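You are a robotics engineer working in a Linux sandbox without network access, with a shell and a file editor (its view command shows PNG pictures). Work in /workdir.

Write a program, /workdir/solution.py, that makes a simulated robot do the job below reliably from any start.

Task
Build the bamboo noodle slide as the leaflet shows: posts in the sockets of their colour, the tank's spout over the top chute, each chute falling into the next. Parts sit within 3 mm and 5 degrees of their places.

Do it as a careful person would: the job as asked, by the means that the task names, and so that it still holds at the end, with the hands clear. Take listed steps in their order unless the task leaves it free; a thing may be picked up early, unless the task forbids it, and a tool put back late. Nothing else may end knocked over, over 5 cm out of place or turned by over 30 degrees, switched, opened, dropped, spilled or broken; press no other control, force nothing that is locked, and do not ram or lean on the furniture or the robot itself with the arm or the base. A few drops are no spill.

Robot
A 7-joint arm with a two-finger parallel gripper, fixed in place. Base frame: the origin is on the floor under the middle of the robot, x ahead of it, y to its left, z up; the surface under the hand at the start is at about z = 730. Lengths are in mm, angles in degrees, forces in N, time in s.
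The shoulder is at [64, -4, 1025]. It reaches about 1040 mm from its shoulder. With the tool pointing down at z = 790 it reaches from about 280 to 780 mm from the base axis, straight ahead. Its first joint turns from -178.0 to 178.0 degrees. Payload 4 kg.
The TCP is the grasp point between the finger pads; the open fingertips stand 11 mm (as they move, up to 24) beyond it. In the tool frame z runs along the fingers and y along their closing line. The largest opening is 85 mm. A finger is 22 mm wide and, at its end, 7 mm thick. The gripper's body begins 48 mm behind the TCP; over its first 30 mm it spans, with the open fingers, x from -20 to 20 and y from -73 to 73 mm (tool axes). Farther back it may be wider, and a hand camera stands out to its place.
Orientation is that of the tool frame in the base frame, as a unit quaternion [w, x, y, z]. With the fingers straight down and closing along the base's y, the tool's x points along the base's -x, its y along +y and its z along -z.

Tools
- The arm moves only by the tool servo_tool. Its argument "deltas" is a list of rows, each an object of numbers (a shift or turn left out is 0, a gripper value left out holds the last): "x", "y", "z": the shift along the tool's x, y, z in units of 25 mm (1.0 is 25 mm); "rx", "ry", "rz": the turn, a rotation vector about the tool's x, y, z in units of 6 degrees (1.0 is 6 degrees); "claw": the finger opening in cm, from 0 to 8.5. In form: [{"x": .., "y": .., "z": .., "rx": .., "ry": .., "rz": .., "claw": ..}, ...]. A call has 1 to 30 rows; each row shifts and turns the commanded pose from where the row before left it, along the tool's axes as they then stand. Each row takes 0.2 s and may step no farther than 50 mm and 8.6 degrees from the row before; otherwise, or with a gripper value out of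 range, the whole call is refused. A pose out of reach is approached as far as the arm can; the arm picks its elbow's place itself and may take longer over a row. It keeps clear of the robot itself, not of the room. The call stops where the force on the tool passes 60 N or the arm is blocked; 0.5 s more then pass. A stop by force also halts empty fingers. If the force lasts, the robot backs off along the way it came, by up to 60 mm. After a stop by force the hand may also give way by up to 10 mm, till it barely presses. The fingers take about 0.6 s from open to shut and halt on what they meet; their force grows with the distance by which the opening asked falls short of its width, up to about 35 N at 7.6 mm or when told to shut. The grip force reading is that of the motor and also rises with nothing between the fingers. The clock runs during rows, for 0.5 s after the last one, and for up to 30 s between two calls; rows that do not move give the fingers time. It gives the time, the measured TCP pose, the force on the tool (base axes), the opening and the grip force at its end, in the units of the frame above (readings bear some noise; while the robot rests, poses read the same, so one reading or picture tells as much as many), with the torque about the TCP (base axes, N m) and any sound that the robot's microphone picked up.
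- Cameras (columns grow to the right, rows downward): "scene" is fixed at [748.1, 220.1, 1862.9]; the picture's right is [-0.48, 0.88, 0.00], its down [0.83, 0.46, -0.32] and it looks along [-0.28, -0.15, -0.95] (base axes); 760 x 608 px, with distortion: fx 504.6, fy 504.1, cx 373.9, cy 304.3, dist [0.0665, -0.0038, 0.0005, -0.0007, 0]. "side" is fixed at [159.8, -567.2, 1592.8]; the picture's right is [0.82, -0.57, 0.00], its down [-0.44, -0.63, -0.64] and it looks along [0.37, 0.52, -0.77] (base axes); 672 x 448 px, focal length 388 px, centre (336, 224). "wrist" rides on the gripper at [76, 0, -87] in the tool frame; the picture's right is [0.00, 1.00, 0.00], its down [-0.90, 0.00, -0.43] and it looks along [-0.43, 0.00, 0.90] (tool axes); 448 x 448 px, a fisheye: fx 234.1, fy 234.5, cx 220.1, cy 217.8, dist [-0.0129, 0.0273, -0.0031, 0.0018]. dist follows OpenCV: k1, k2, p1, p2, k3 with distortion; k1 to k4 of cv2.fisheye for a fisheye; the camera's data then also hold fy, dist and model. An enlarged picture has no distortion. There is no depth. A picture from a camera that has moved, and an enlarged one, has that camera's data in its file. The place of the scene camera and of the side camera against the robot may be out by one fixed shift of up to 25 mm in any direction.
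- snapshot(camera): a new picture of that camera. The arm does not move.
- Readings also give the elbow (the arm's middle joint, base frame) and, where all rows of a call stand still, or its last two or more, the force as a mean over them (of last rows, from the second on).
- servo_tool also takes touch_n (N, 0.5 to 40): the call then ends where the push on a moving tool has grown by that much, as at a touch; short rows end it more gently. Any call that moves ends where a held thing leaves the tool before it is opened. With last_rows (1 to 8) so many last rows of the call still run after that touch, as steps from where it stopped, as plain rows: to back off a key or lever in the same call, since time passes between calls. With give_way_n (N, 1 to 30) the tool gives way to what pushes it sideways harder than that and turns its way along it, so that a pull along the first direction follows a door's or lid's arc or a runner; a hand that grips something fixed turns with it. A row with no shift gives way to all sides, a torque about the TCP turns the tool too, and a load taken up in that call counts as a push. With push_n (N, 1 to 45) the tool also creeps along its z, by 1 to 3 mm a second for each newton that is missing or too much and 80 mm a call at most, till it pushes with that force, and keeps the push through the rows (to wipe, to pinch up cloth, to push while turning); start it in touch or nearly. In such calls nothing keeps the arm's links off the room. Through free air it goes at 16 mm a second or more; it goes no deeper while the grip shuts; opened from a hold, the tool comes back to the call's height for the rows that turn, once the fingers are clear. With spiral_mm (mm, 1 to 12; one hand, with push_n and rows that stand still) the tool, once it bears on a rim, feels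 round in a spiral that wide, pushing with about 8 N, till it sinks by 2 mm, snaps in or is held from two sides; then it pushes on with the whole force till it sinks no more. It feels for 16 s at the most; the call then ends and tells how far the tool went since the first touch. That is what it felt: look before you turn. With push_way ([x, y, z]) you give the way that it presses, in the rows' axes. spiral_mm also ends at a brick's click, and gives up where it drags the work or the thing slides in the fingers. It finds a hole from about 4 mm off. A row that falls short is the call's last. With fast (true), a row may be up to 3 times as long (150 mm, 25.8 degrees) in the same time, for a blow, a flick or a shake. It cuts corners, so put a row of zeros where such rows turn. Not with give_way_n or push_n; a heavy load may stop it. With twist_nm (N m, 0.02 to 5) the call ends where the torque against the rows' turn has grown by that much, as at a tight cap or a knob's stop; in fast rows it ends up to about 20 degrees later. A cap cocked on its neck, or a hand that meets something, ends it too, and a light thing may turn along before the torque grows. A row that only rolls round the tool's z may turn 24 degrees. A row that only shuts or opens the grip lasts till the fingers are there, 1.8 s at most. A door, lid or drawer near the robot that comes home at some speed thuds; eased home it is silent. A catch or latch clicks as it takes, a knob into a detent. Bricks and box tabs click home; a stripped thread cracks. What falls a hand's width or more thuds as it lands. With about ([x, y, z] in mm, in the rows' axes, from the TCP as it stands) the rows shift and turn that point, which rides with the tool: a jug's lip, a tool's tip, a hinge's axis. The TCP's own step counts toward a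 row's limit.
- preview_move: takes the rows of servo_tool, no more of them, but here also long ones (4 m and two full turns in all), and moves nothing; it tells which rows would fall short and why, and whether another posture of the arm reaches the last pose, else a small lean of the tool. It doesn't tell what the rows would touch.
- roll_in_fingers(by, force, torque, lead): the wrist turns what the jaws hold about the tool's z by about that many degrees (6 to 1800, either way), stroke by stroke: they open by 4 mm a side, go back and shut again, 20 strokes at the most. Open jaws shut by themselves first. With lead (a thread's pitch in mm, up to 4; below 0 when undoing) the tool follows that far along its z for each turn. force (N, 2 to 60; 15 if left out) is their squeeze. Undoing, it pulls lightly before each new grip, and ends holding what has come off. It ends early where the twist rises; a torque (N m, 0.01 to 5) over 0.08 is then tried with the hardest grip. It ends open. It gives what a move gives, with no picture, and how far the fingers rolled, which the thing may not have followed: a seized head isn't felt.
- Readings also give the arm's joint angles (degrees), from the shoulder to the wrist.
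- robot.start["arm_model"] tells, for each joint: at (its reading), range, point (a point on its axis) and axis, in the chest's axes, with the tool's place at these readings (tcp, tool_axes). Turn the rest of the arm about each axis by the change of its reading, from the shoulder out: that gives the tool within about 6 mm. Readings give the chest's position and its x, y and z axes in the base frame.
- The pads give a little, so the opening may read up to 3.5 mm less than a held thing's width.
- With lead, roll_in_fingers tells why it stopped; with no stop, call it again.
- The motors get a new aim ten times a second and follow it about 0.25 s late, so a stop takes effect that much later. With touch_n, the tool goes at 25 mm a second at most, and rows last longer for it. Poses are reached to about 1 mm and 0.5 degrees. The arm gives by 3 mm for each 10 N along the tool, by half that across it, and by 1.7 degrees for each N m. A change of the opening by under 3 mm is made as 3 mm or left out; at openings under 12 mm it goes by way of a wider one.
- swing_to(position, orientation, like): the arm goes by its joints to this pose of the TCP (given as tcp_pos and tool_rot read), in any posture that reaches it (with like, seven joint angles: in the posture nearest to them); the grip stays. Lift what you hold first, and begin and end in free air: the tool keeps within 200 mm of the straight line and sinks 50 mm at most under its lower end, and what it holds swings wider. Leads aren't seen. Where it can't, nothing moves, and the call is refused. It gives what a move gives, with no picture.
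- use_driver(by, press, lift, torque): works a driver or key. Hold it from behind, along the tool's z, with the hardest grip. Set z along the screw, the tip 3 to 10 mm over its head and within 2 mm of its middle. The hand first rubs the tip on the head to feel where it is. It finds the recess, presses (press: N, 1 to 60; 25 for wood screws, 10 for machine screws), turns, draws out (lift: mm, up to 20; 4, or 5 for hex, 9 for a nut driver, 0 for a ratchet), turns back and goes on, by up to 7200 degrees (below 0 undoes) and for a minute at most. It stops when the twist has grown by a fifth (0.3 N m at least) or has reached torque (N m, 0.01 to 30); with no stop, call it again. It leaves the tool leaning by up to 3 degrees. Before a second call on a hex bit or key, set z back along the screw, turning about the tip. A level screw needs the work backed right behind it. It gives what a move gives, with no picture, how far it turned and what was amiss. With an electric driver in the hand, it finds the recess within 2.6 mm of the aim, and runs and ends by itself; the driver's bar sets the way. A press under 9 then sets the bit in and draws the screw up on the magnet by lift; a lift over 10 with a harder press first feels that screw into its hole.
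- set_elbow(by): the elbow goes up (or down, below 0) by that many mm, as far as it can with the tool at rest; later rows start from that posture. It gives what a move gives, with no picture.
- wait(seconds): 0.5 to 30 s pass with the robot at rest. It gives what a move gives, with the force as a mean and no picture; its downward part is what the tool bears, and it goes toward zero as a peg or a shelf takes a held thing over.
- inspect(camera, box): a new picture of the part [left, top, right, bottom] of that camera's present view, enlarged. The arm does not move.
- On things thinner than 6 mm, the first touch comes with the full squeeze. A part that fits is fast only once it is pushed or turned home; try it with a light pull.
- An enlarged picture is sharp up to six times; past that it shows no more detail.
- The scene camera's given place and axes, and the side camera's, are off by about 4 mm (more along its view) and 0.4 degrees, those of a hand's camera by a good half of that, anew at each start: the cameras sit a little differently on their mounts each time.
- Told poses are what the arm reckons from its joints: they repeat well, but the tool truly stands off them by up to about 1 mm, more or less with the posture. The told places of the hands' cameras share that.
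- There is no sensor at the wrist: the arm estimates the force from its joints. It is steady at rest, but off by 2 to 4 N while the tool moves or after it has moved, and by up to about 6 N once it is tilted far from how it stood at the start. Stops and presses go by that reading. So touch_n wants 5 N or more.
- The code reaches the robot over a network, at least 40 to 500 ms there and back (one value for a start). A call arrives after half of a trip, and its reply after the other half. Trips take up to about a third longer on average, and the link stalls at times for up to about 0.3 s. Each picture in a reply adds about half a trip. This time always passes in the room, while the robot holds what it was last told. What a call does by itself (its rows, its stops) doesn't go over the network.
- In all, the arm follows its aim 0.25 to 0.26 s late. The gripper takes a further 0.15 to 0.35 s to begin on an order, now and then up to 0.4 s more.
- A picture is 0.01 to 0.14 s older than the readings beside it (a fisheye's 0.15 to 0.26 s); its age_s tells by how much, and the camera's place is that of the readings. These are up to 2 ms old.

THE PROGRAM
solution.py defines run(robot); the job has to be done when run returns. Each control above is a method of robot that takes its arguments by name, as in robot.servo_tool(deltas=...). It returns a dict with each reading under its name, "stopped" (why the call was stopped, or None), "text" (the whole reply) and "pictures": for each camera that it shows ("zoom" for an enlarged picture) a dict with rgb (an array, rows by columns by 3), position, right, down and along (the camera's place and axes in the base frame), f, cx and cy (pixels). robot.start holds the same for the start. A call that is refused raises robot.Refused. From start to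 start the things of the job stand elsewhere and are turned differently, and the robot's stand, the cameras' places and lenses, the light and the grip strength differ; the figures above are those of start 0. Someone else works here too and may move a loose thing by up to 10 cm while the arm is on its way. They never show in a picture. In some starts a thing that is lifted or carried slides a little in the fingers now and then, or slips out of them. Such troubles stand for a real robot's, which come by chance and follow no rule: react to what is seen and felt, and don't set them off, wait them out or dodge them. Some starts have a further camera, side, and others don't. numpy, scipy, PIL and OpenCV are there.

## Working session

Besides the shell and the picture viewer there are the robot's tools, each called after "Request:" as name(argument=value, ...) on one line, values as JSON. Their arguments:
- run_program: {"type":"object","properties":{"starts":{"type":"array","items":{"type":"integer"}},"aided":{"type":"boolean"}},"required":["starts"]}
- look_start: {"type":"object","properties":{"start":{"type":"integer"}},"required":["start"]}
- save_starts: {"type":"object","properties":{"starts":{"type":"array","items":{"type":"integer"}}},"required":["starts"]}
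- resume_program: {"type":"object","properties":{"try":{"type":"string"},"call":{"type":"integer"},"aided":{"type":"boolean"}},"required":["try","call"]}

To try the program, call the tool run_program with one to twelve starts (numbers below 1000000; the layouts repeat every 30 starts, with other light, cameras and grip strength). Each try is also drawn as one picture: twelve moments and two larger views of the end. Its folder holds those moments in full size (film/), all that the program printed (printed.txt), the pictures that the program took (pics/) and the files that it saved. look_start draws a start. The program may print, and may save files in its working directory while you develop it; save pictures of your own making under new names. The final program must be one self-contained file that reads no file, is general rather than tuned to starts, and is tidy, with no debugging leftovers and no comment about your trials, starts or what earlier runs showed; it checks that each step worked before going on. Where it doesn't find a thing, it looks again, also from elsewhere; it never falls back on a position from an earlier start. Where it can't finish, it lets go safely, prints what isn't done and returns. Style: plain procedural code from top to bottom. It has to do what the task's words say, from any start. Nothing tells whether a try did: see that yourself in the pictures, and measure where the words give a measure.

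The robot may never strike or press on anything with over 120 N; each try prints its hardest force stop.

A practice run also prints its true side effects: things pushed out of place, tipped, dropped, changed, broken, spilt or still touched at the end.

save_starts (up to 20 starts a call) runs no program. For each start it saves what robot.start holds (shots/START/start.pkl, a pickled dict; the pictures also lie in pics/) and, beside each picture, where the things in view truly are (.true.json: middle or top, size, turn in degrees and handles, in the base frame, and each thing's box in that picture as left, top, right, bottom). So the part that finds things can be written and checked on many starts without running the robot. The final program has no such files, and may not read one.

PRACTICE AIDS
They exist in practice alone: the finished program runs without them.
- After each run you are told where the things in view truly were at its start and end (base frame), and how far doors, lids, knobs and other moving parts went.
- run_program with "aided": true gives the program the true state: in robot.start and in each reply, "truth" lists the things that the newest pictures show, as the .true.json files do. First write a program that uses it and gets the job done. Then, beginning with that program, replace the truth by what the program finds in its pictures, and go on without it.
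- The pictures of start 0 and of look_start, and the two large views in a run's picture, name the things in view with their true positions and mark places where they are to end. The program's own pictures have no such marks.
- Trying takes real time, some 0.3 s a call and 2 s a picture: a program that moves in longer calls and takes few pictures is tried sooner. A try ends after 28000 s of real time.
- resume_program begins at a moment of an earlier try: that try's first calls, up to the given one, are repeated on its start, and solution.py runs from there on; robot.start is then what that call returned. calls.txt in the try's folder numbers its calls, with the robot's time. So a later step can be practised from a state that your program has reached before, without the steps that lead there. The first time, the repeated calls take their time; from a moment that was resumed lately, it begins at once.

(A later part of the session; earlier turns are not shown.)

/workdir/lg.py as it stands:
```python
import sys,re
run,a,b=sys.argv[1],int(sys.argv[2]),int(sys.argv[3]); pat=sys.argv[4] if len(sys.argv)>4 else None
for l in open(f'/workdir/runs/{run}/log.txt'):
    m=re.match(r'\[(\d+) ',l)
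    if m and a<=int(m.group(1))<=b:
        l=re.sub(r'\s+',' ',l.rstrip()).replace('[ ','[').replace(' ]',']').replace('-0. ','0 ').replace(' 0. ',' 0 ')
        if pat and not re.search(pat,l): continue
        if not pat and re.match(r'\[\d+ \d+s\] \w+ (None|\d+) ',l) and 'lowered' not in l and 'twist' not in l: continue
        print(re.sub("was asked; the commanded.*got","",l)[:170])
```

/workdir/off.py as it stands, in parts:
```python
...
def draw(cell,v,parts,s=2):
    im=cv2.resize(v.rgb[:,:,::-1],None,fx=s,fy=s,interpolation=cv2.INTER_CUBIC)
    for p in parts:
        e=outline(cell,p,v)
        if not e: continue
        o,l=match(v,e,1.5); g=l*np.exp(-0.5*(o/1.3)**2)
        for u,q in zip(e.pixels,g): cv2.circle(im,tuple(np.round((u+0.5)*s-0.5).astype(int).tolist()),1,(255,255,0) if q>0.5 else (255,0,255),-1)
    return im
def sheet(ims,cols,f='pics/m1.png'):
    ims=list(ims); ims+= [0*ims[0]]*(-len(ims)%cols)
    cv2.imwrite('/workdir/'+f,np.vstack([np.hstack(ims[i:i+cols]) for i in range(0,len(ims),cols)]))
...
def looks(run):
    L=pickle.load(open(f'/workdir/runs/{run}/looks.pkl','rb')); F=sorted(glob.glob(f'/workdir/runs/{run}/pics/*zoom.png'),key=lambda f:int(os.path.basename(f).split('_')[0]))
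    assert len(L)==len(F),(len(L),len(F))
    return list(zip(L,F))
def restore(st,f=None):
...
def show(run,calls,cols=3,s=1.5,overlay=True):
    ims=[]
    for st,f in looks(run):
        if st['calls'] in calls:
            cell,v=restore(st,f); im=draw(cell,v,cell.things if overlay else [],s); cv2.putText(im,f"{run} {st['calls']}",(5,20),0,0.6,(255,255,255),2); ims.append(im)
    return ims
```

```bash
cd /workdir; python lg.py 018_start13 640 870 | grep -v "fit \(board\|leaf\|flag\|lid\)" | grep -v "misfit\|search missing \[\]\|fits \(cup\|sieve\|chute\)" | cut -c1-160; sed -n '656,671p' runs/018_start13/trace.txt | cut -c1-140
```

```text
[641 1141s] slip 0.4 0.64 [-1.05 0.38 -0.82 0.24 -0.56] 44.8
[643 1143s] fit blue 0.58 n65 d [0.31 0.39 0.05 -0.01 0 0.] at [565.99 64.36 750.]
[643 1143s] fit blue 0.77 n130 d [1.13 1.55 -0.04 -0.08 -0.09 0.] at [567.21 -34.58 749.9]
[648 1154s] lowered -0.44 off [0.08 0.1 0.46 -0.27 0.01 0.08] force [-0.7 1.2 3.9] j3 -0.5
[652 1159s] ==== STEP 14 tank real 1107
[652 1159s] planned in 0.9
[652 1159s] take tank [358.5 -330.96 730.] cost 1.4 tilt 0 joints [-48. 40. 106. 0 34. 46.] goal [566.15 155.54 950.01] w 54
[658 1169s] fit tank 0.64 n194 d [0.21 0.97 0 0 0 0.03] at [358.71 -330.01 730.]
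[661 1173s] fit tank 0.64 n210 d [1.53 1.47 0 0 0 -0.] at [360.03 -329.49 730.]
[665 1181s] gripped 54.0 off [0.16 -0.4 0.7 0.11 -0.12 -0.03] j3 1.2
[668 1184s] fits tank 0.50 n187 d [-1.04 -0.15 -1.87 -0.03 0.17 -0.34] at [359.21 -329.27 763.78]
[668 1184s] slip 2.1 0.5 [-1.13 0.09 -1.15 -0.36 -0.06] 54.0
[669 1190s] stop servo_tool stopped in row 6: the held thing left the tool; [0.1, -0.5, -1.8] [360.4, -328.6, 1015.4]
[669 1190s] SOUND heard: thud
[670 1192s] PRINT Looking again, since the tank has slipped out.
[702 1236s] fits white 0.64 n628 d [0.01 0.57 -0.4 -0.94 0.2 -0.] at [566.14 154.16 749.62]
[702 1236s] mount [-2.05 -0.31 2.84 0.03 -0.08 -0.08]
[702 1236s] ==== STEP 14 tank real 1174
[702 1236s] planned in 0.1
[702 1236s] take tank [353.73 -233.66 730.] cost 1.1 tilt 0 joints [-39. 35. 120. 0 25. 51.] goal [566.51 155.32 950.01] w 54
[706 1252s] fit tank 0.48 n202 d [0.27 0.26 0 0 0 -1.11] at [354.18 -233.12 730.]
[709 1257s] fit tank 0.37 n193 d [0.62 -0.02 0 0 0 -3.55] at [354.92 -232.82 730.]
[713 1265s] gripped 53.5 off [0.37 0.04 0 0.02 -0.23 -0.22] j3 0.9
[716 1268s] fits tank 0.26 n182 d [-0.36 -0.23 -1.01 -0.13 0.42 -0.05] at [354.26 -232.84 763.77]
[716 1268s] slip 1.0 0.26 [-0.93 0.14 -0.63 -0.27 -0.21] 53.5
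[721 1283s] fits tank 0.28 n182 d [0.65 0.56 0.07 -0.01 0.02 1.14] at [492.93 145.47 997.33]
[721 1283s] slip 1.1 0.28 [-0.87 -0.63 -0.79 0.87 -0.21] 53.5
[726 1296s] fits tank 0.29 n183 d [0.29 0.71 -0.08 -0.07 -0.06 0.24] at [492.67 145.75 997.13]
[726 1296s] slip 0.8 0.29 [-0.97 -0.65 -1.16 1.11 -0.12] 53.5
[728 1304s] fit white 0.58 n280 d [0.69 0.73 -0.03 -0.01 -0.04 -0.] at [566.85 157.18 750.13]
[736 1318s] lowered -14.3 off [-0.54 0.28 14.3 -0.11 -0.07 0.03] force [-0.5 -0.9 -0.6] j3 1.4
[740 1324s] fits tank 0.27 n181 d [0.32 0.05 -0.06 0.05 0.11 -0.73] at [492.44 145.94 996.48]
[740 1324s] slip 0.7 0.27 [-1.02 -0.43 -0.8 0.38 -0.22] 53.5
[742 1331s] fit white 0.56 n270 d [0.7 0.74 -0.02 -0.01 -0.01 -0.] at [566.84 157. 750.14]
[750 1346s] lowered -14.07 off [-0.35 0.11 14.07 0.1 -0.16 0.27] force [-0.1 -0.9 -0.8] j3 1.9
[754 1351s] fits tank 0.24 n182 d [-0.16 1.11 -1.02 0.51 0.48 -0.6] at [491.41 146.63 995.6]
[754 1351s] slip 0.0 0.24 [-1.02 0 -0.8 0.38 -0.22] 53.5
[754 1351s] PRINT Looking again, since the tank isn't where it was in the fingers.
[754 1351s] PUT ASIDE
[758 1365s] fits tank 0.31 n183 d [-0.44 -1.35 -0.59 -0.48 0.45 -0.74] at [402.49 358.76 996.01]
[758 1365s] slip 1.1 0.31 [-1.48 0.5 -1.73 -0.37 -0.88] 53.5
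[763 1375s] fits tank 0.26 n183 d [0.04 -0.48 -0.42 -0.3 0.23 -0.52] at [402.24 357.3 789.57]
[763 1375s] slip 0.6 0.26 [-1.84 0.24 -1.82 -0.89 -1.25] 53.5
[768 1388s] lowered -1.38 off [-0.21 0.02 1.37 -0.2 0.3 0.09] force [-1.4 -1.6 4.3] j3 -2.1
[803 1439s] fit tank 0.51 n681 d [0.23 0.35 0 0 0 5.83] at [403.56 358.65 730.]
[803 1439s] fits white 0.65 n634 d [-0.04 0.77 -0.45 -0.65 0.36 0.] at [565.68 154.93 749.56]
[803 1439s] mount [-2.05 -0.31 2.84 0.03 -0.08 -0.08]
[803 1439s] ==== STEP 14 tank real 1371
[803 1439s] planned in 0.1
[803 1439s] take tank [403.56 358.65 730.] cost 0.8 tilt 0 joints [46. 44. 96. 0 40. 5.] goal [566.38 155.36 950.01] w 54
[808 1454s] fit tank 0.53 n200 d [0.39 0.18 0 0 0 -4.54] at [403.87 360.15 730.]
[811 1459s] fit tank 0.38 n193 d [0.5 0.46 0 0 0 -4.9] at [403.98 360.54 730.]
[815 1466s] gripped 53.5 off [0.41 0.05 0.2 0.27 0.24 0.28] j3 -0.2
[818 1469s] fits tank 0.29 n181 d [-0.07 -0.2 -0.71 -0.42 0.28 -0.15] at [402.95 360.19 764.18]
[818 1469s] slip 0.6 0.29 [-0.42 0.04 -0.43 0.13 -0.73] 53.5
[822 1482s] fits tank 0.26 n181 d [0.06 0.4 -0.31 -0.18 -0.11 -0.78] at [492.55 145.39 996.71]
[822 1482s] slip 0.8 0.26 [-0.79 -0.5 -0.57 -0.65 -0.53] 53.5
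[827 1494s] fits tank 0.27 n181 d [0.04 0.21 0.01 0.06 0.11 -0.52] at [492.52 145.65 996.63]
[827 1494s] slip 0.5 0.27 [-0.76 -0.3 -0.55 -1.17 -0.64] 53.5
[829 1502s] fit white 0.56 n267 d [0.64 0.69 -0.01 0.01 0 -0.] at [566.78 156.92 750.13]
[837 1517s] lowered -14.2 off [-0.5 0.34 14.19 -0.22 -0.19 -0.13] force [-0.7 0 -0.5] j3 2.1
[841 1522s] fits tank 0.26 n182 d [0.09 0.22 0.04 -0.04 0.01 0.08] at [492.07 143.62 997.15]
[841 1522s] slip 0.2 0.26 [-0.74 -0.22 -0.66 -1.1 -0.62] 53.5
[843 1529s] fit white 0.56 n263 d [0.74 0.64 -0.01 -0.06 -0.08 -0.] at [566.94 156.67 750.1]
[850 1542s] lowered -13.24 off [-0.04 -0.37 13.24 0.11 0.06 -0.27] force [-1.9 -0.4 -1.2] j3 0.6
[854 1548s] fits tank 0.26 n181 d [0.37 0.15 0.12 -0.02 0.04 0.09] at [492.78 143.35 996.27]
[854 1548s] slip 0.4 0.26 [-0.63 -0.36 -0.51 -1.01 -0.64] 53.5
[856 1557s] fit white 0.54 n263 d [0.67 0.69 -0.01 -0.01 0.01 -0.] at [566.8 156.76 750.13]
[861 1567s] lowered -3.27 off [0.54 0.4 3.27 0 0.09 -0.27] force [-0.5 0 0.] j3 1.2
[865 1572s] fits tank 0.08 n185 d [0.94 -0.67 0.24 -1.06 -0.57 -1.51] at [568.71 154.82 946.8]
[865 1572s] PRINT Looking again, since the tank isn't where it was put.
656 swing_to [358.3, -330.8, 1026.7] [0.5, 0.3, -1.2] 67.2 0.1 [-47.1, 19.7, 1.4, 86.0, -0.5, 74.2, 46.5] 
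657 wait [358.5, -330.8, 1026.5] [0.3, 0.9, -1.5] 67.2 0.1 [-47.1, 19.7, 1.4, 85.9, -0.5, 74.2, 46.6] 
658 inspect None None None None None [64, 64, 384, 384]
659 servo_tool [358.3, -330.9, 835.9] [-0.6, -0.4, 0.7] 67.2 0.2 [-47.2, 33.6, 1.4, 103.4, -1.0, 43.4, 47.1] 
660 wait [358.2, -330.9, 836.1] [-0.6, 0.0, 0.7] 67.2 0.1 [-47.2, 33.5, 1.4, 103.5, -1.0, 43.2, 47.1] 
661 inspect None None None None None [140, 119, 299, 277]
662 servo_tool [359.6, -329.1, 806.0] [0.8, -0.4, 0.5] 67.2 0.0 [-47.3, 36.5, 1.0, 105.4, -1.4, 38.0, 47.2] 
663 wait [359.6, -329.3, 806.3] [0.7, -0.5, 0.5] 67.2 0.1 [-47.3, 36.5, 1.1, 105.4, -1.3, 38.0, 47.2] 
664 servo_tool [360.0, -329.5, 775.5] [0.9, -0.3, 0.3] 67.2 0.0 [-47.4, 40.0, 0.9, 106.3, -1.4, 33.6, 47.3] 
665 servo_tool [360.2, -329.1, 775.3] [-0.8, -0.1, -0.2] 54.0 28.9 [-47.0, 40.1, 1.2, 106.1, -1.3, 33.9, 47.0] 
666 servo_tool [360.7, -329.6, 811.1] [0.1, -0.1, -2.0] 54.0 29.5 [-47.0, 36.1, 1.2, 104.8, -1.1, 39.2, 46.8] 
667 wait [360.5, -329.3, 810.9] [0.0, 0.0, -2.1] 54.0 28.9 [-47.0, 36.1, 1.2, 104.8, -1.1, 39.2, 46.9] 
668 inspect None None None None None [112, 127, 331, 345]
669 servo_tool [360.4, -328.6, 1015.4] [0.1, -0.5, -1.8] 0.0 23.9 [-46.5, 20.0, 1.8, 87.7, -0.6, 72.0, 46.4] 
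670 wait [360.4, -328.7, 1015.4] [0.1, -0.7, -1.6] 0.0 23.3 [-46.5, 20.0, 1.8, 87.6, -0.6, 72.1, 46.3] 
671 servo_tool [360.4, -328.5, 1138.5] [0.1, 0.7, -2.1] 0.0 23.5 [-46.1, 18.0, 2.5, 67.8, -0.7, 94.0, 46.4] 
```

View /workdir/runs/018_start13/film.png

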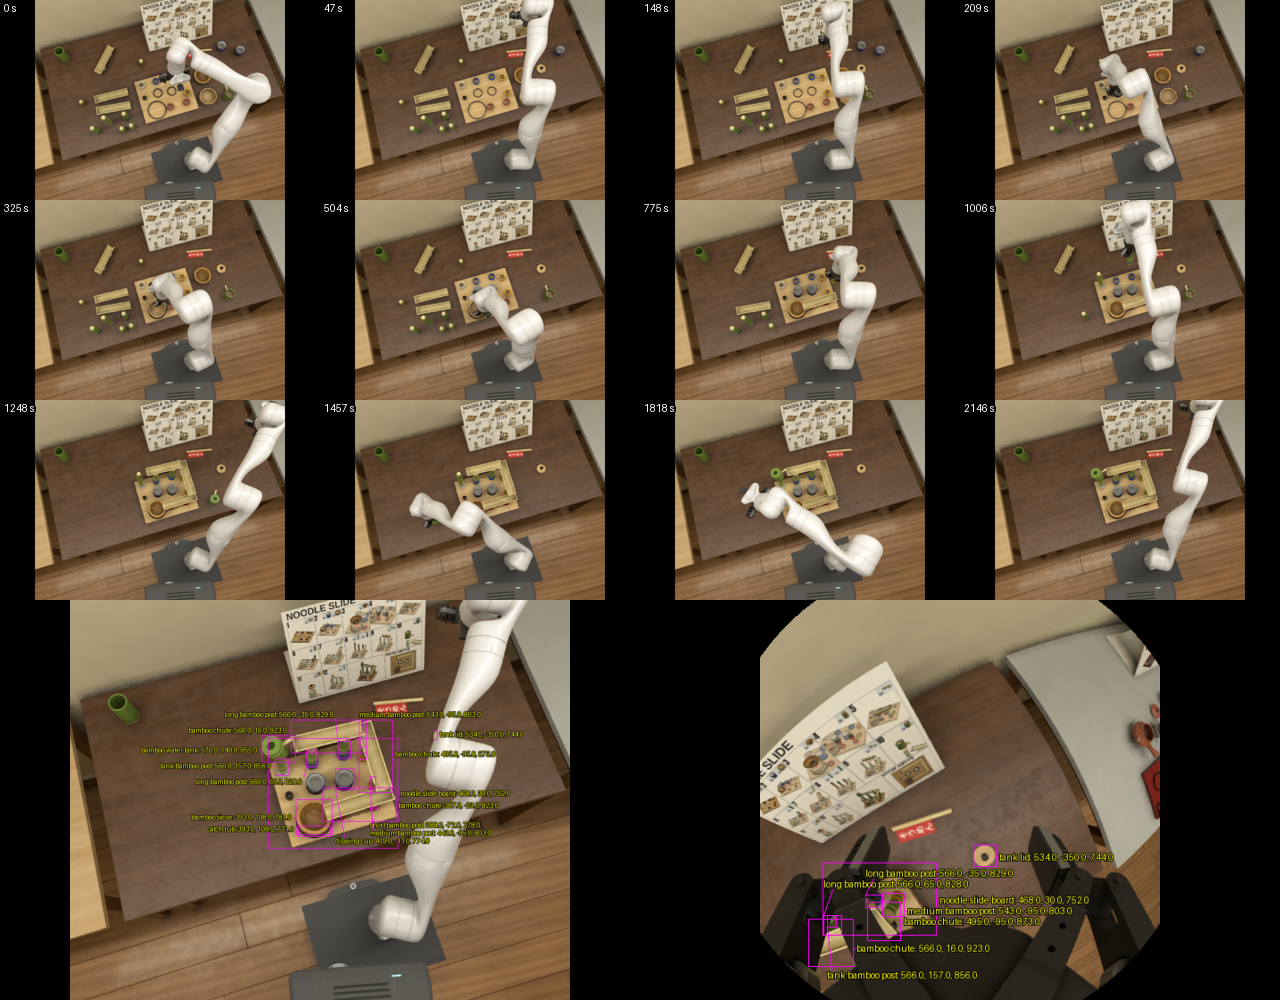

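```bash
cd /workdir; python - <<'E'
from off import *
ims=[]
for st,f in looks('018_start13'):
    if st['calls'] in (661,668,709,716,865,174-3,222,221,220,219,218):
        cell,v=restore(st,f)
        im=draw(cell,v,[p for p in cell.things if p.kind in('tank','sieve')],1.0); cv2.putText(im,f"{st['calls']}",(5,20),0,0.6,(255,255,255),2); ims.append(im)
sheet(ims,4)
E
python lg.py 018_start13 160 262 | grep -v "fit [^s]\|search missing \[\]\|misfit\|fits cup"; python lg.py 018_start12 160 175| grep -v "fit [^s]"; python lg.py 018_start12 205 225| grep -v "fit [^s]\|search missing \[\]\|misfit\|fits cup"; grep -n "^17[0-5] " runs/018_start1[23]/trace.txt | cut -c1-130
```

```text
[161 325s] fits tub 0.63 n157 d [-0.08 -0.37 0.81 -0.21 -0.09 -0.] at [393.3 107.96 749.8]
[161 325s] ==== STEP 3 sieve real 368
[161 325s] planned in 0.2
[161 325s] take sieve [520.03 -220.82 730.] cost 2.0 tilt 0 joints [-31. 45. 93. 0 43. 1.] goal [392.88 108.28 764.] w 10
[166 333s] fit sieve 0.91 n166 d [0.13 0.87 0 0. 0 -0.] at [520.16 -219.95 730.]
[169 337s] fit sieve 0.86 n150 d [0.58 1.14 0 0 0 -0.] at [520.61 -219.68 730.]
[175 348s] PRINT Looking again, since the grip on the sieve is wrong.
[207 393s] fit sieve 0.04 n841 d [-2.23 -1.57 0 0. 0 0.] at [518.38 -221.25 730.]
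[207 393s] fits tub 0.74 n358 d [0.1 -0.72 -0.06 -0.1 -0.52 0.] at [393.25 107.06 749.95]
[207 393s] mount [-2.05 -0.31 2.84 0.03 -0.08 -0.08]
[207 393s] ==== STEP 3 sieve real 422
[207 393s] planned in 0.2
[207 393s] take sieve [442.21 -212.03 730.] cost 2.1 tilt 0 joints [-35. 39. 107. 0 34. 6.] goal [392.96 107.83 764.] w 10
[211 403s] fit sieve 0.92 n166 d [-0.53 0.34 0 0. 0 -0.] at [441.68 -211.69 730.]
[214 408s] fit sieve 0.82 n149 d [0.36 0.85 0 0 0 -0.] at [442.57 -211.18 730.]
[218 415s] gripped 10.9 off [0.28 0.57 -0.2 -0.3 0.2 0.29] j3 1.4
[221 418s] fits sieve 0.76 n137 d [0.76 -0.15 -0.44 0.55 -0.3 -0.02] at [443.34 -211.27 763.95]
[221 418s] slip 1.2 0.76 [-0.35 -0.13 -1.15 -0.93 -0.21] 10.9
[222 420s] stop servo_tool stopped in row 4: the held thing left the tool; [-0.8, 0.1, -0.6] [419.9, -251.7, 934.8]
[223 422s] PRINT Looking again, since the sieve has slipped out.
[255 465s] fits tub 0.71 n362 d [0.27 -0.65 -0.41 0.39 -0.91 -0.] at [393.74 107.07 749.6]
[255 465s] mount [-2.05 -0.31 2.84 0.03 -0.08 -0.08]
[255 465s] ==== STEP 3 sieve real 488
[255 465s] planned in 0.4
[255 465s] take sieve [419.78 -253.19 730.] cost 2.1 tilt 0 joints [-29. 39. 107. 0 34. -1.] goal [393.14 107.58 764.01] w 10
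[259 478s] fit sieve 0.93 n168 d [0.39 0.32 0 0 0 0.] at [420.17 -252.87 730.]
[262 483s] fit sieve 0.85 n152 d [1.32 1.26 0 0 0 0.] at [421.1 -251.94 730.]
[164 284s] fit sieve 0.91 n166 d [0.32 -0.8 0 0. 0 -0.] at [554.78 -165.97 730.]
[167 287s] fit sieve 0.86 n149 d [0.22 -0.96 0 0 0 -0.] at [554.68 -166.12 730.]
[173 296s] PRINT Looking again, since the grip on the sieve is wrong.
[205 335s] fit sieve 0.03 n725 d [-1.21 2.54 0 0 0. -0.] at [553.47 -163.58 730.]
[205 335s] fits tub 0.80 n424 d [0.11 0.38 -1.32 1.09 0.48 -0.] at [434.76 168.46 748.68]
[205 335s] mount [-1.68 -0.35 -1.09 0.14 0.08 -0.1]
[205 335s] ==== STEP 3 sieve real 373
[205 335s] planned in 0.2
[205 335s] take sieve [609.16 -213.14 730.] cost 2.0 tilt 0 joints [-26. 52. 75. 0 53. -4.] goal [434.82 167.69 764.] w 10
[209 346s] fit sieve 0.90 n164 d [0.53 -0.87 0 0. 0 0.] at [609.69 -214.01 730.]
[212 350s] fit sieve 0.83 n150 d [0.55 -0.79 0 0 0 0.] at [609.71 -213.92 730.]
[216 355s] gripped 11.1 off [0.22 0.34 -0.1 0.11 -0.03 -0.17] j3 -1.0
[219 358s] fits sieve 0.75 n128 d [-0.08 0.23 -0.75 0.17 0.05 0.01] at [609.25 -213.44 763.95]
[219 358s] slip 0.9 0.75 [0.36 -0.13 -0.96 -0.01 -0.1] 11.1
[223 364s] fits sieve 0.68 n130 d [-0.02 0.66 0.2 -0.19 -0.36 0.] at [407.33 97.72 962.08]
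[223 364s] slip 0.8 0.68 [0.25 -0.7 -0.53 0.27 0.19] 11.1
runs/018_start12/trace.txt:170:170 servo_tool [532.2, -206.2, 782.0] [0.9, -0.3, 0.2] 22.8 0.1 [-23.0, 45.4, 1.2, 91.2, -1.3, 43.5
runs/018_start12/trace.txt:171:171 servo_tool [532.2, -206.2, 782.0] [0.9, -0.5, 0.1] 0.0 32.9 [-23.0, 45.4, 1.2, 91.2, -1.3, 43.5
runs/018_start12/trace.txt:172:172 servo_tool [532.4, -206.5, 782.2] [1.1, 1.0, -0.4] 22.8 0.1 [-23.1, 45.5, 1.2, 91.1, -1.3, 43.6
runs/018_start12/trace.txt:173:173 servo_tool [532.0, -206.6, 841.8] [-1.5, 0.3, -1.0] 22.8 0.1 [-23.0, 39.9, 1.4, 88.7, -1.2, 51.
runs/018_start12/trace.txt:174:174 servo_tool [532.0, -207.0, 1138.5] [0.0, -0.4, -2.7] 22.8 0.0 [-22.6, 29.3, 2.8, 50.4, -1.4, 10
runs/018_start12/trace.txt:175:175 servo_tool [531.9, -207.0, 1138.6] [-0.6, 0.1, -2.1] 85.2 0.0 [-22.6, 29.3, 2.8, 50.3, -1.4, 10
runs/018_start13/trace.txt:170:170 servo_tool [498.2, -259.9, 811.8] [-1.2, 0.7, 0.5] 22.7 0.0 [-30.3, 41.9, 0.8, 91.8, -0.9, 46.2
runs/018_start13/trace.txt:171:171 wait [498.2, -260.0, 812.3] [-1.1, 0.9, 0.5] 22.7 0.1 [-30.4, 41.8, 0.8, 91.8, -0.9, 46.2, 2.5]
runs/018_start13/trace.txt:172:172 servo_tool [497.3, -259.3, 781.9] [-1.0, 0.3, 0.7] 22.7 0.1 [-30.3, 44.7, 1.0, 93.0, -1.1, 42.2
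runs/018_start13/trace.txt:173:173 servo_tool [497.3, -259.4, 782.1] [-1.1, 0.2, 0.6] 0.0 23.7 [-30.3, 44.7, 1.0, 93.0, -1.1, 42.2
runs/018_start13/trace.txt:174:174 servo_tool [497.3, -259.4, 782.1] [-1.1, 0.3, 0.5] 22.7 0.1 [-30.3, 44.7, 1.0, 93.0, -1.1, 42.2
runs/018_start13/trace.txt:175:175 servo_tool [498.0, -259.7, 842.1] [-0.2, 0.7, -2.9] 22.7 0.1 [-30.1, 39.0, 1.2, 90.4, -1.1, 50.
```

View /workdir/pics/m1.png

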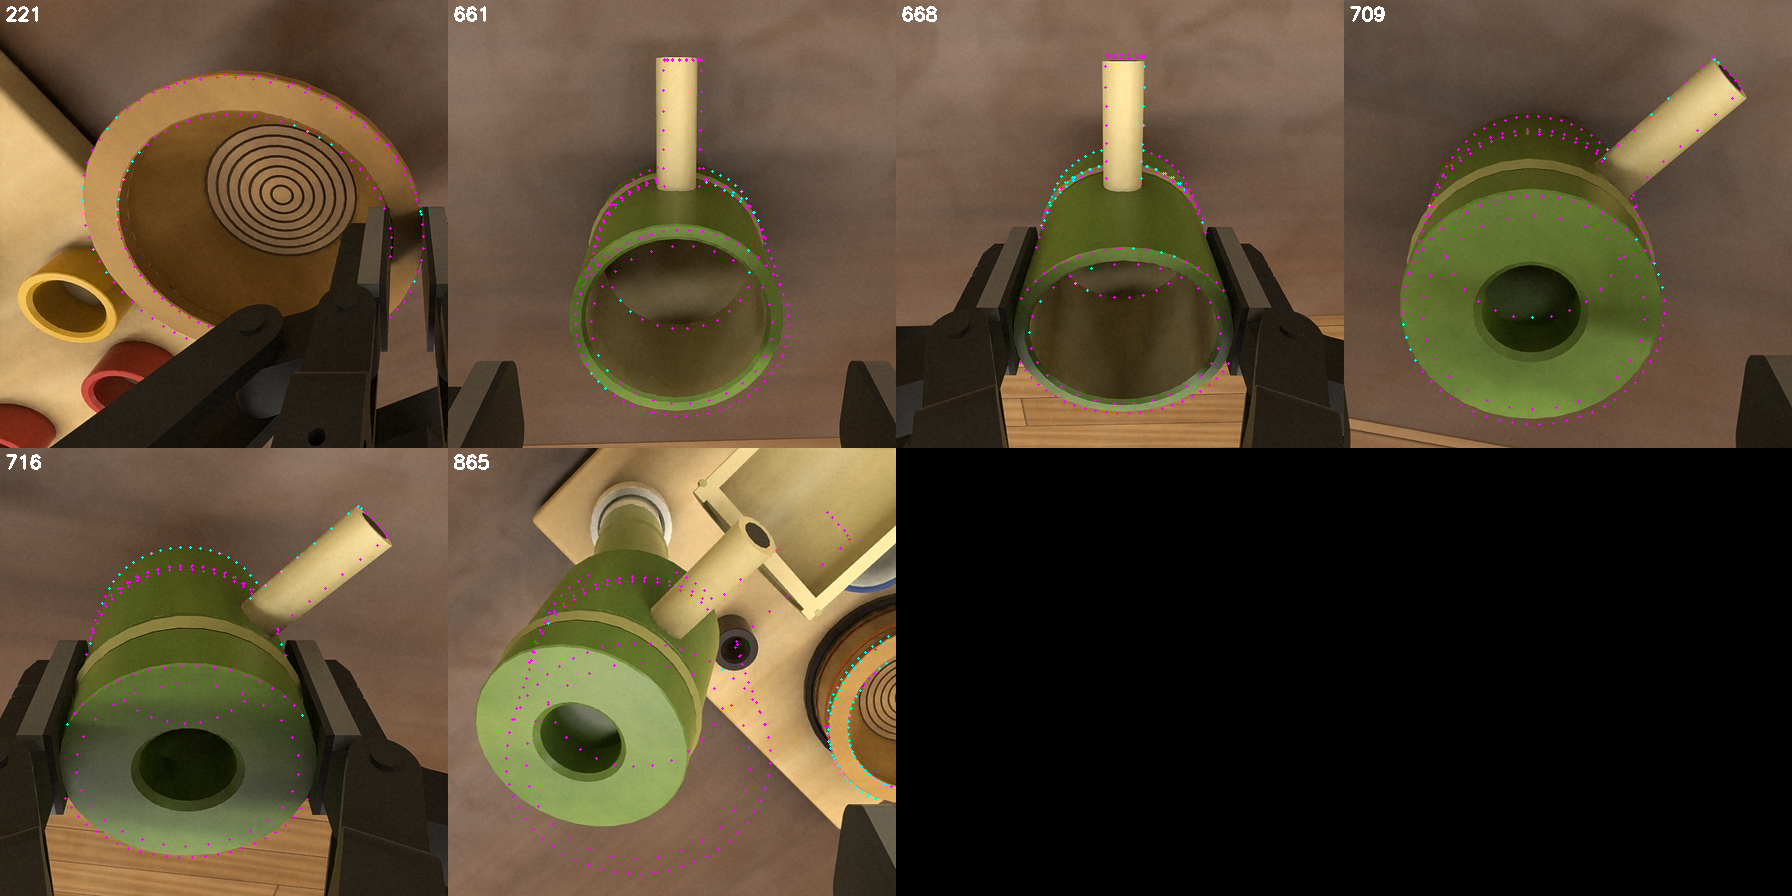

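```bash
cd /workdir; ls; wc -l src/*; cat mk.sh; cat src/a_head.py src/b_models.py
```

```text
ba.py
ba2.py
base.py
e1.py
lg.py
m2.py
m3.py
m4.py
m5.py
m6.py
m7.py
meas.py
mk.sh
mock.py
mont.py
off.py
pics
runs
shots
solution.py
src
src_014
src_017
start0
sub.py
t_crop.py
t_f2.py
t_fallen.py
t_fit.py
t_flag.py
t_held.py
t_kin.py
t_leaf.py
t_leaf2.py
t_mask.py
t_mos.py
t_n.py
t_plan.py
t_rec.py
t_search.py
t_sv.py
t_w.py
   64 src/a_head.py
  205 src/b_models.py
  109 src/c_arm.py
  164 src/d_vision.py
   30 src/dev_exp.py
   83 src/dev_hooks.py
   21 src/dev_survey.py
  123 src/e_search.py
  311 src/f_plan.py
  236 src/g_look.py
  238 src/h_task.py
 1584 total
#!/bin/bash
cd /workdir
python - "$@" <<'P'
import glob,sys
s=''.join(open(f).read() for f in sorted(glob.glob('src/[a-z]_*.py')))
s=s.rstrip('\n')+'\n'
for f in sys.argv[1:]: s+=open(f'src/dev_{f}.py').read()
open('solution.py','w').write(s)
compile(s,'solution.py','exec')
P
"""Build the bamboo noodle slide.

Every part has a coloured surface model. The models are fitted to edges in the hand camera's
pictures, on the table, in the fingers and in place; they also serve to plan clear grasps and paths.
Lengths are in mm, angles in degrees, and poses are 4 x 4 matrices in the base frame.
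"""
from functools import lru_cache
from itertools import product
from types import SimpleNamespace

import cv2
import numpy as np
from numpy.linalg import inv, norm
from scipy.spatial import ConvexHull, cKDTree
from scipy.spatial.transform import Rotation

TABLE = 730.0


# ---------------------------------------------------------------- poses

def shift(x=0.0, y=0.0, z=0.0):
    pose = np.eye(4)
    pose[:3, 3] = x, y, z
    return pose


def turn(axis, degrees):
    i, j = {"x": (1, 2), "y": (2, 0), "z": (0, 1)}[axis]
    cos, sin = np.cos(np.radians(degrees)), np.sin(np.radians(degrees))
    pose = np.eye(4)
    pose[i, i], pose[i, j], pose[j, i], pose[j, j] = cos, -sin, sin, cos
    return pose


def from_vector(vector):
    """The pose of a shift and a rotation vector."""
    pose = shift(*vector[:3])
    pose[:3, :3] = cv2.Rodrigues(np.radians(np.asarray(vector[3:], float)))[0]
    return pose


def to_vector(pose):
    return np.r_[pose[:3, 3], Rotation.from_matrix(pose[:3, :3]).as_rotvec(degrees=True)]


def apply(pose, points):
    return points @ pose[:3, :3].T + pose[:3, 3]


def apart(first, second):
    """The distance and the angle between two poses."""
    vector = to_vector(inv(first) @ second)
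    return norm(vector[:3]), norm(vector[3:])


def unit(vectors):
    return vectors / (norm(vectors, axis=-1, keepdims=True) + 1e-9)


def angle(sine, cosine):
    return np.degrees(np.arctan2(sine, cosine))


# ---------------------------------------------------------------- models of the parts and the hand

COLOURS = {
    "table": (110, 80, 68), "wood": (238, 198, 132), "pale": (245, 220, 155), "green": (112, 142, 58),
    "red": (205, 70, 58), "yellow": (235, 178, 48), "blue": (72, 95, 170), "white": (232, 222, 202),
    "black": (52, 44, 42), "orange": (220, 155, 80), "lining": (190, 165, 105), "china": (190, 180, 165),
    "wicker": (150, 100, 35), "staves": (205, 155, 95),
}
# The posts by their colour: the height of the shoulder under the peg, and the sockets on the board.
POSTS = {"red": (45, [(102, -80), (2, -80)]), "yellow": (95, [(125, 75), (125, -25)]),
         "blue": (145, [(-35, 98), (65, 98)]), "white": (200, [(-127, 98)])}
CUP_RINGS, TUB_RING, FLAG_SOCKET = [(-45, 25), (40, 12)], (-79, -75), (-130, 15)
BOARD_TOP, PEG = 20, 12
CHUTE_RIM = shift(z=45.6) @ turn("y", 6)


def lathe(profile, pose=np.eye(4), sectors=28, arc=360):
    """Faces turned from (radius, height, colour up to the next point), listed up the outside."""
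    around = np.radians(np.linspace(0, arc, sectors + 1))
    rings = [apply(pose, np.c_[r * np.cos(around), r * np.sin(around), np.full(sectors + 1, z)])
             for r, z, *_ in profile]
    return [(np.array([low[k], low[k + 1], high[k + 1], high[k]]), point[2])
            for point, low, high in zip(profile, rings, rings[1:]) for k in range(sectors)]


def block(low, high, colour, pose=np.eye(4)):
    corners = apply(pose, np.array([[x, y, z] for x in (low[0], high[0]) for y in (low[1], high[1])
                                    for z in (low[2], high[2])], float))
    sides = [0, 1, 3, 2], [4, 6, 7, 5], [0, 4, 5, 1], [2, 3, 7, 6], [0, 2, 6, 4], [1, 5, 7, 3]
    return [(corners[side], colour) for side in sides]


def board_faces():
    faces = block((-164.1, -134, 0), (164.1, 134, BOARD_TOP), "wood")
    for colour, (_, sockets) in POSTS.items():
        wall = [(20.4, 0, colour), (20.4, 17.2, colour), (16.9, 17.2, colour), (15.4, 15.7, colour), (15.4, 0)]
        for socket in sockets:
            faces += lathe(wall, shift(*socket, BOARD_TOP))
    for ring, radius in zip([*CUP_RINGS, TUB_RING], (25.7, 25.7, 52.6)):
        bead = [(radius + out, z, "black") for out, z in ((2.3, 0), (2.3, 3.3), (1, 4.7), (-1, 4.7), (-2.3, 3.3), (-2.3, 0))]
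        faces += lathe(bead, shift(*ring, BOARD_TOP), 36)
    return faces + lathe([(11.8, 0, "black"), (11.8, 23.5, "black"), (6.7, 23.5, "black"), (6.7, 0)], shift(*FLAG_SOCKET, BOARD_TOP))


def post_faces(colour):
    shoulder = POSTS[colour][0]
    profile = [(0, 0, "green"), (15, 0, "green"), (15, 21, colour), (15, 35, "green")]
    for node in range(75, shoulder - 10, 75):
        profile += [(15, node - 1.2, "pale"), (16, node, "pale"), (15, node + 1.2, "green")]
    return lathe(profile + [(15, shoulder, "green"), (10, shoulder, "pale"), (10, shoulder + PEG - 1.2, "pale"),
                            (8.8, shoulder + PEG, "pale"), (0, shoulder + PEG)])


def chute_faces():
    """The open end lies toward +x, and the feet stand on z = 0."""
    along = CHUTE_RIM @ turn("y", 90) @ turn("z", -90)
    pipe = [(19.5, -100, "pale"), (23.2, -100, "green"), (23.2, 0, "green"), (23.2, 100, "pale"), (19.5, 100, "lining"),
            (19.5, 0, "lining"), (19.5, -100)]
    end_wall = [(0, -99.5, "pale"), (19.5, -99.5, "pale"), (19.5, -95, "lining"), (0, -95)]
    faces = lathe(pipe, along, 14, 180) + lathe(end_wall, along, 14, 180)
    for low, high in ((-100, 19.5), (100, 23.2)), ((-100, -23.2), (100, -19.5)), ((-99.5, -19.5), (-95, 19.5)):
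        faces += block((*low, -0.1), (*high, 0), "pale", CHUTE_RIM)[-1:]
    for x, height in (-50, 32), (50, 22):
        faces += lathe([(0, 0, "lining"), (17, 0, "lining"), (17, height)], shift(x), 20)
    return faces


def faces_of(kind):
    """The faces of a kind of thing, upright, with the middle of its underside at the origin."""
    if kind in POSTS:
        return post_faces(kind)
    if kind == "board":
        return board_faces()
    if kind == "chute":
        return chute_faces()
    if kind == "cup":
        return lathe([(0, 0, "blue"), (21.3, 0, "blue"), (27.8, 48, "blue"), (25, 48, "china"), (20, 5, "china"), (0, 5)])
    if kind == "tub":
        return lathe([(0, 0, "staves"), (49.7, 0, "staves"), (49.7, 41.5, "wood"), (45.3, 41.5, "staves"),
                      (45.3, 5, "staves"), (0, 5)], sectors=36)
    if kind == "sieve":
        return lathe([(0, 0, "orange"), (30, 0, "orange"), (44, 28, "orange"), (52, 28, "orange"), (52, 32, "orange"),
                      (42, 32, "wicker"), (28, 2.5, "wicker"), (0, 2.5)], sectors=36)
    if kind == "tank":
        return lathe([(0, 0, "green"), (27, 0, "green"), (27, 14.3, "pale"), (27.7, 15.5, "pale"), (27, 16.7, "green"),
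                      (27, 60, "green"), (23, 60, "lining"), (23, 20, "lining"), (0, 20)]
                     ) + lathe([(5, 0, "pale"), (5, 36, "pale"), (0, 36)], shift(25, 0, 27) @ turn("y", 93), 16)
    if kind == "lid":
        return lathe([(0, 0, "wood"), (22.4, 0, "wood"), (22.4, 7, "wood"), (27.9, 7, "wood"), (27.9, 12, "wood"),
                      (8.6, 12, "black"), (8.6, 28, "black"), (0, 28)])
    if kind == "flag":
        pole = [(0, 0, "pale"), (4.8, 0, "pale"), (6, 1.2, "pale"), (6, 160, "pale"), (0, 160)]
        return lathe(pole, sectors=16) + block((5, -1, 54), (40.3, 1, 155), "red")
    sheet = block((0, -210, 0), (1, 210, 312), "white", turn("y", 28.5))
    return sheet + block((2, -210, 0), (185, 210, 1), "china")  # the leaflet, leaning back over its foot


def features(rgb):
    """Brightness and two hues on a log scale, so that steps in them don't depend on the light."""
    mix = np.array([[0.2, 0.2, 0.2], [1, -1, 0], [0.4, 0.4, -0.8]], np.float32)
    return np.log(np.asarray(rgb, np.float32) + 12) @ mix.T


def surface(faces):
    quads = np.array([quad for quad, _ in faces])
    normals = unit(np.cross(quads[:, 2] - quads[:, 0], quads[:, 3] - quads[:, 1]))
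    return SimpleNamespace(quads=quads, normals=normals, colours=np.array([COLOURS[name] for _, name in faces], float))


@lru_cache(None)
def model(kind):
    """A surface with points along its edges, for the pictures, and points all over it, for clearance."""
    shape = surface(faces_of(kind))
    edges, cloud = {}, []
    for face, quad in enumerate(shape.quads):
        for ends in zip(quad.round(3), np.roll(quad, -1, 0).round(3)):
            edges.setdefault(tuple(sorted(map(tuple, ends))), []).append(face)
        a, b, c, d = quad
        across = np.linspace(0, 1, 2 + int(max(norm(b - a), norm(c - d)) / 9))[:, None, None]
        up = np.linspace(0, 1, 2 + int(norm(d - a) / 9))[:, None]
        cloud.append(((a + across * (b - a)) * (1 - up) + (d + across * (c - d)) * up).reshape(-1, 3))
    samples = []
    for ends, (first, *others) in edges.items():
        start, run = np.array(ends[0]), np.subtract(ends[1], ends[0])
        second = others[0] if others else first
        crisp = (not others or shape.normals[first] @ shape.normals[second] < 0.85
                 or (shape.colours[first] != shape.colours[second]).any())
        count = int(np.ceil(norm(run) / 6))
        samples += [(start + run * (k + 0.5) / count, unit(run), (first, second), crisp) for k in range(count)]
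    shape.points, shape.tangents, shape.sides, shape.crisp = map(np.array, zip(*samples))
    cloud = np.vstack(cloud)
    shape.cloud = cloud[np.unique((cloud / 3).round(), axis=0, return_index=True)[1]]
    shape.tree = cKDTree(shape.cloud)
    shape.low, shape.high = cloud.min(0), cloud.max(0)
    shape.middle, shape.radius = (shape.low + shape.high) / 2, norm(shape.high - shape.low) / 2
    return shape


def fingertip(gap):
    """How far the fingertips stand beyond the TCP."""
    return np.sqrt(57.5 ** 2 - (gap / 2 - 5.5) ** 2) - 33


def finger_faces(gap, tool):
    """The fingers and their links, as far as they hide things from the hand camera."""
    side, tip = gap / 2, fingertip(gap)
    faces = block((-20, -40, -95), (20, 40, -55), "black", tool)
    for half in tool, tool @ turn("z", 180):
        inner = half @ shift(0, 12.7, -78) @ turn("x", -angle(side - 5.5, tip + 33))
        outer = half @ shift(0, side + 22, tip - 53) @ turn("x", 45 - side * 0.85)
        faces += block((-11, side + 0.8, tip - 38), (11, side + 9, tip), "black", half)
        faces += block((-8, side + 7, tip - 45), (8, side + 16, tip - 4), "black", half)
        faces += block((-19.5, -6, 0), (19.5, 9, 63), "black", inner) + block((-14, -8, -70), (14, 8, 8), "black", outer)
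    return faces


def hand_boxes(gap):
    """The low and high corners of boxes round the hand, in the tool frame."""
    side, tip = gap / 2, fingertip(gap)
    finger = [((-11, side, tip - 38), (11, side + 7.5, tip)), ((-11, side + 7, tip - 38), (11, side + 13, tip - 6)),
              ((-14, side, tip - 45), (14, side + 20, tip - 30)), ((-19.5, side, tip - 62), (19.5, side + 31, tip - 42))]
    finger += [((x0, -y1, z0), (x1, -y0, z1)) for (x0, y0, z0), (x1, y1, z1) in finger]
    links = 63 + gap / 8.5
    return np.array(finger + [
        ((-19.5, -links, -95), (19.5, links, -48)), ((-32, -43, -110), (32, 43, -78)),
        ((-40, -28, -310), (40, 28, -95)), ((-28, -40, -310), (28, 40, -95)), ((-55, -18, -122), (-30, 18, -85)),
        ((30, -17, -125), (102, 17, -76)), ((30, -46, -170), (82, 46, -138))])


# ---------------------------------------------------------------- the leaflet

def leaflet_steps():
    """The parts in the leaflet's order: kind, pose on the board, and the numbers of the steps they rest on."""
    listed = []

    def add(kind, pose, on=()):
        listed.append(SimpleNamespace(kind=kind, pose=shift(z=BOARD_TOP) @ pose, on=on))
        return len(listed) - 1

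    for ring in CUP_RINGS:
        add("cup", shift(*ring))
    add("sieve", shift(*TUB_RING, 14), [add("tub", shift(*TUB_RING))])
    for colour in "red", "yellow", "blue":
        if colour == "blue":
            tank_post = add("white", shift(*POSTS["white"][1][0]))
        height, (high, low) = POSTS[colour][0], np.array(POSTS[colour][1])
        posts = [add(colour, shift(*socket)) for socket in (high, low)]
        add("chute", shift(*(high + low) / 2, height) @ turn("z", angle(*(low - high)[::-1])), posts)
    tank = shift(*POSTS["white"][1][0], POSTS["white"][0])
    add("lid", tank @ shift(z=53), [add("tank", tank, [tank_post])])
    add("flag", shift(*FLAG_SOCKET) @ turn("z", -90))
    return listed


STEPS = leaflet_steps()


def placed(cell, number):
    return next((part for part in cell.things if part.step == number), None)


def open_steps(cell):
    return [number for number in range(len(STEPS)) if not placed(cell, number)]
```

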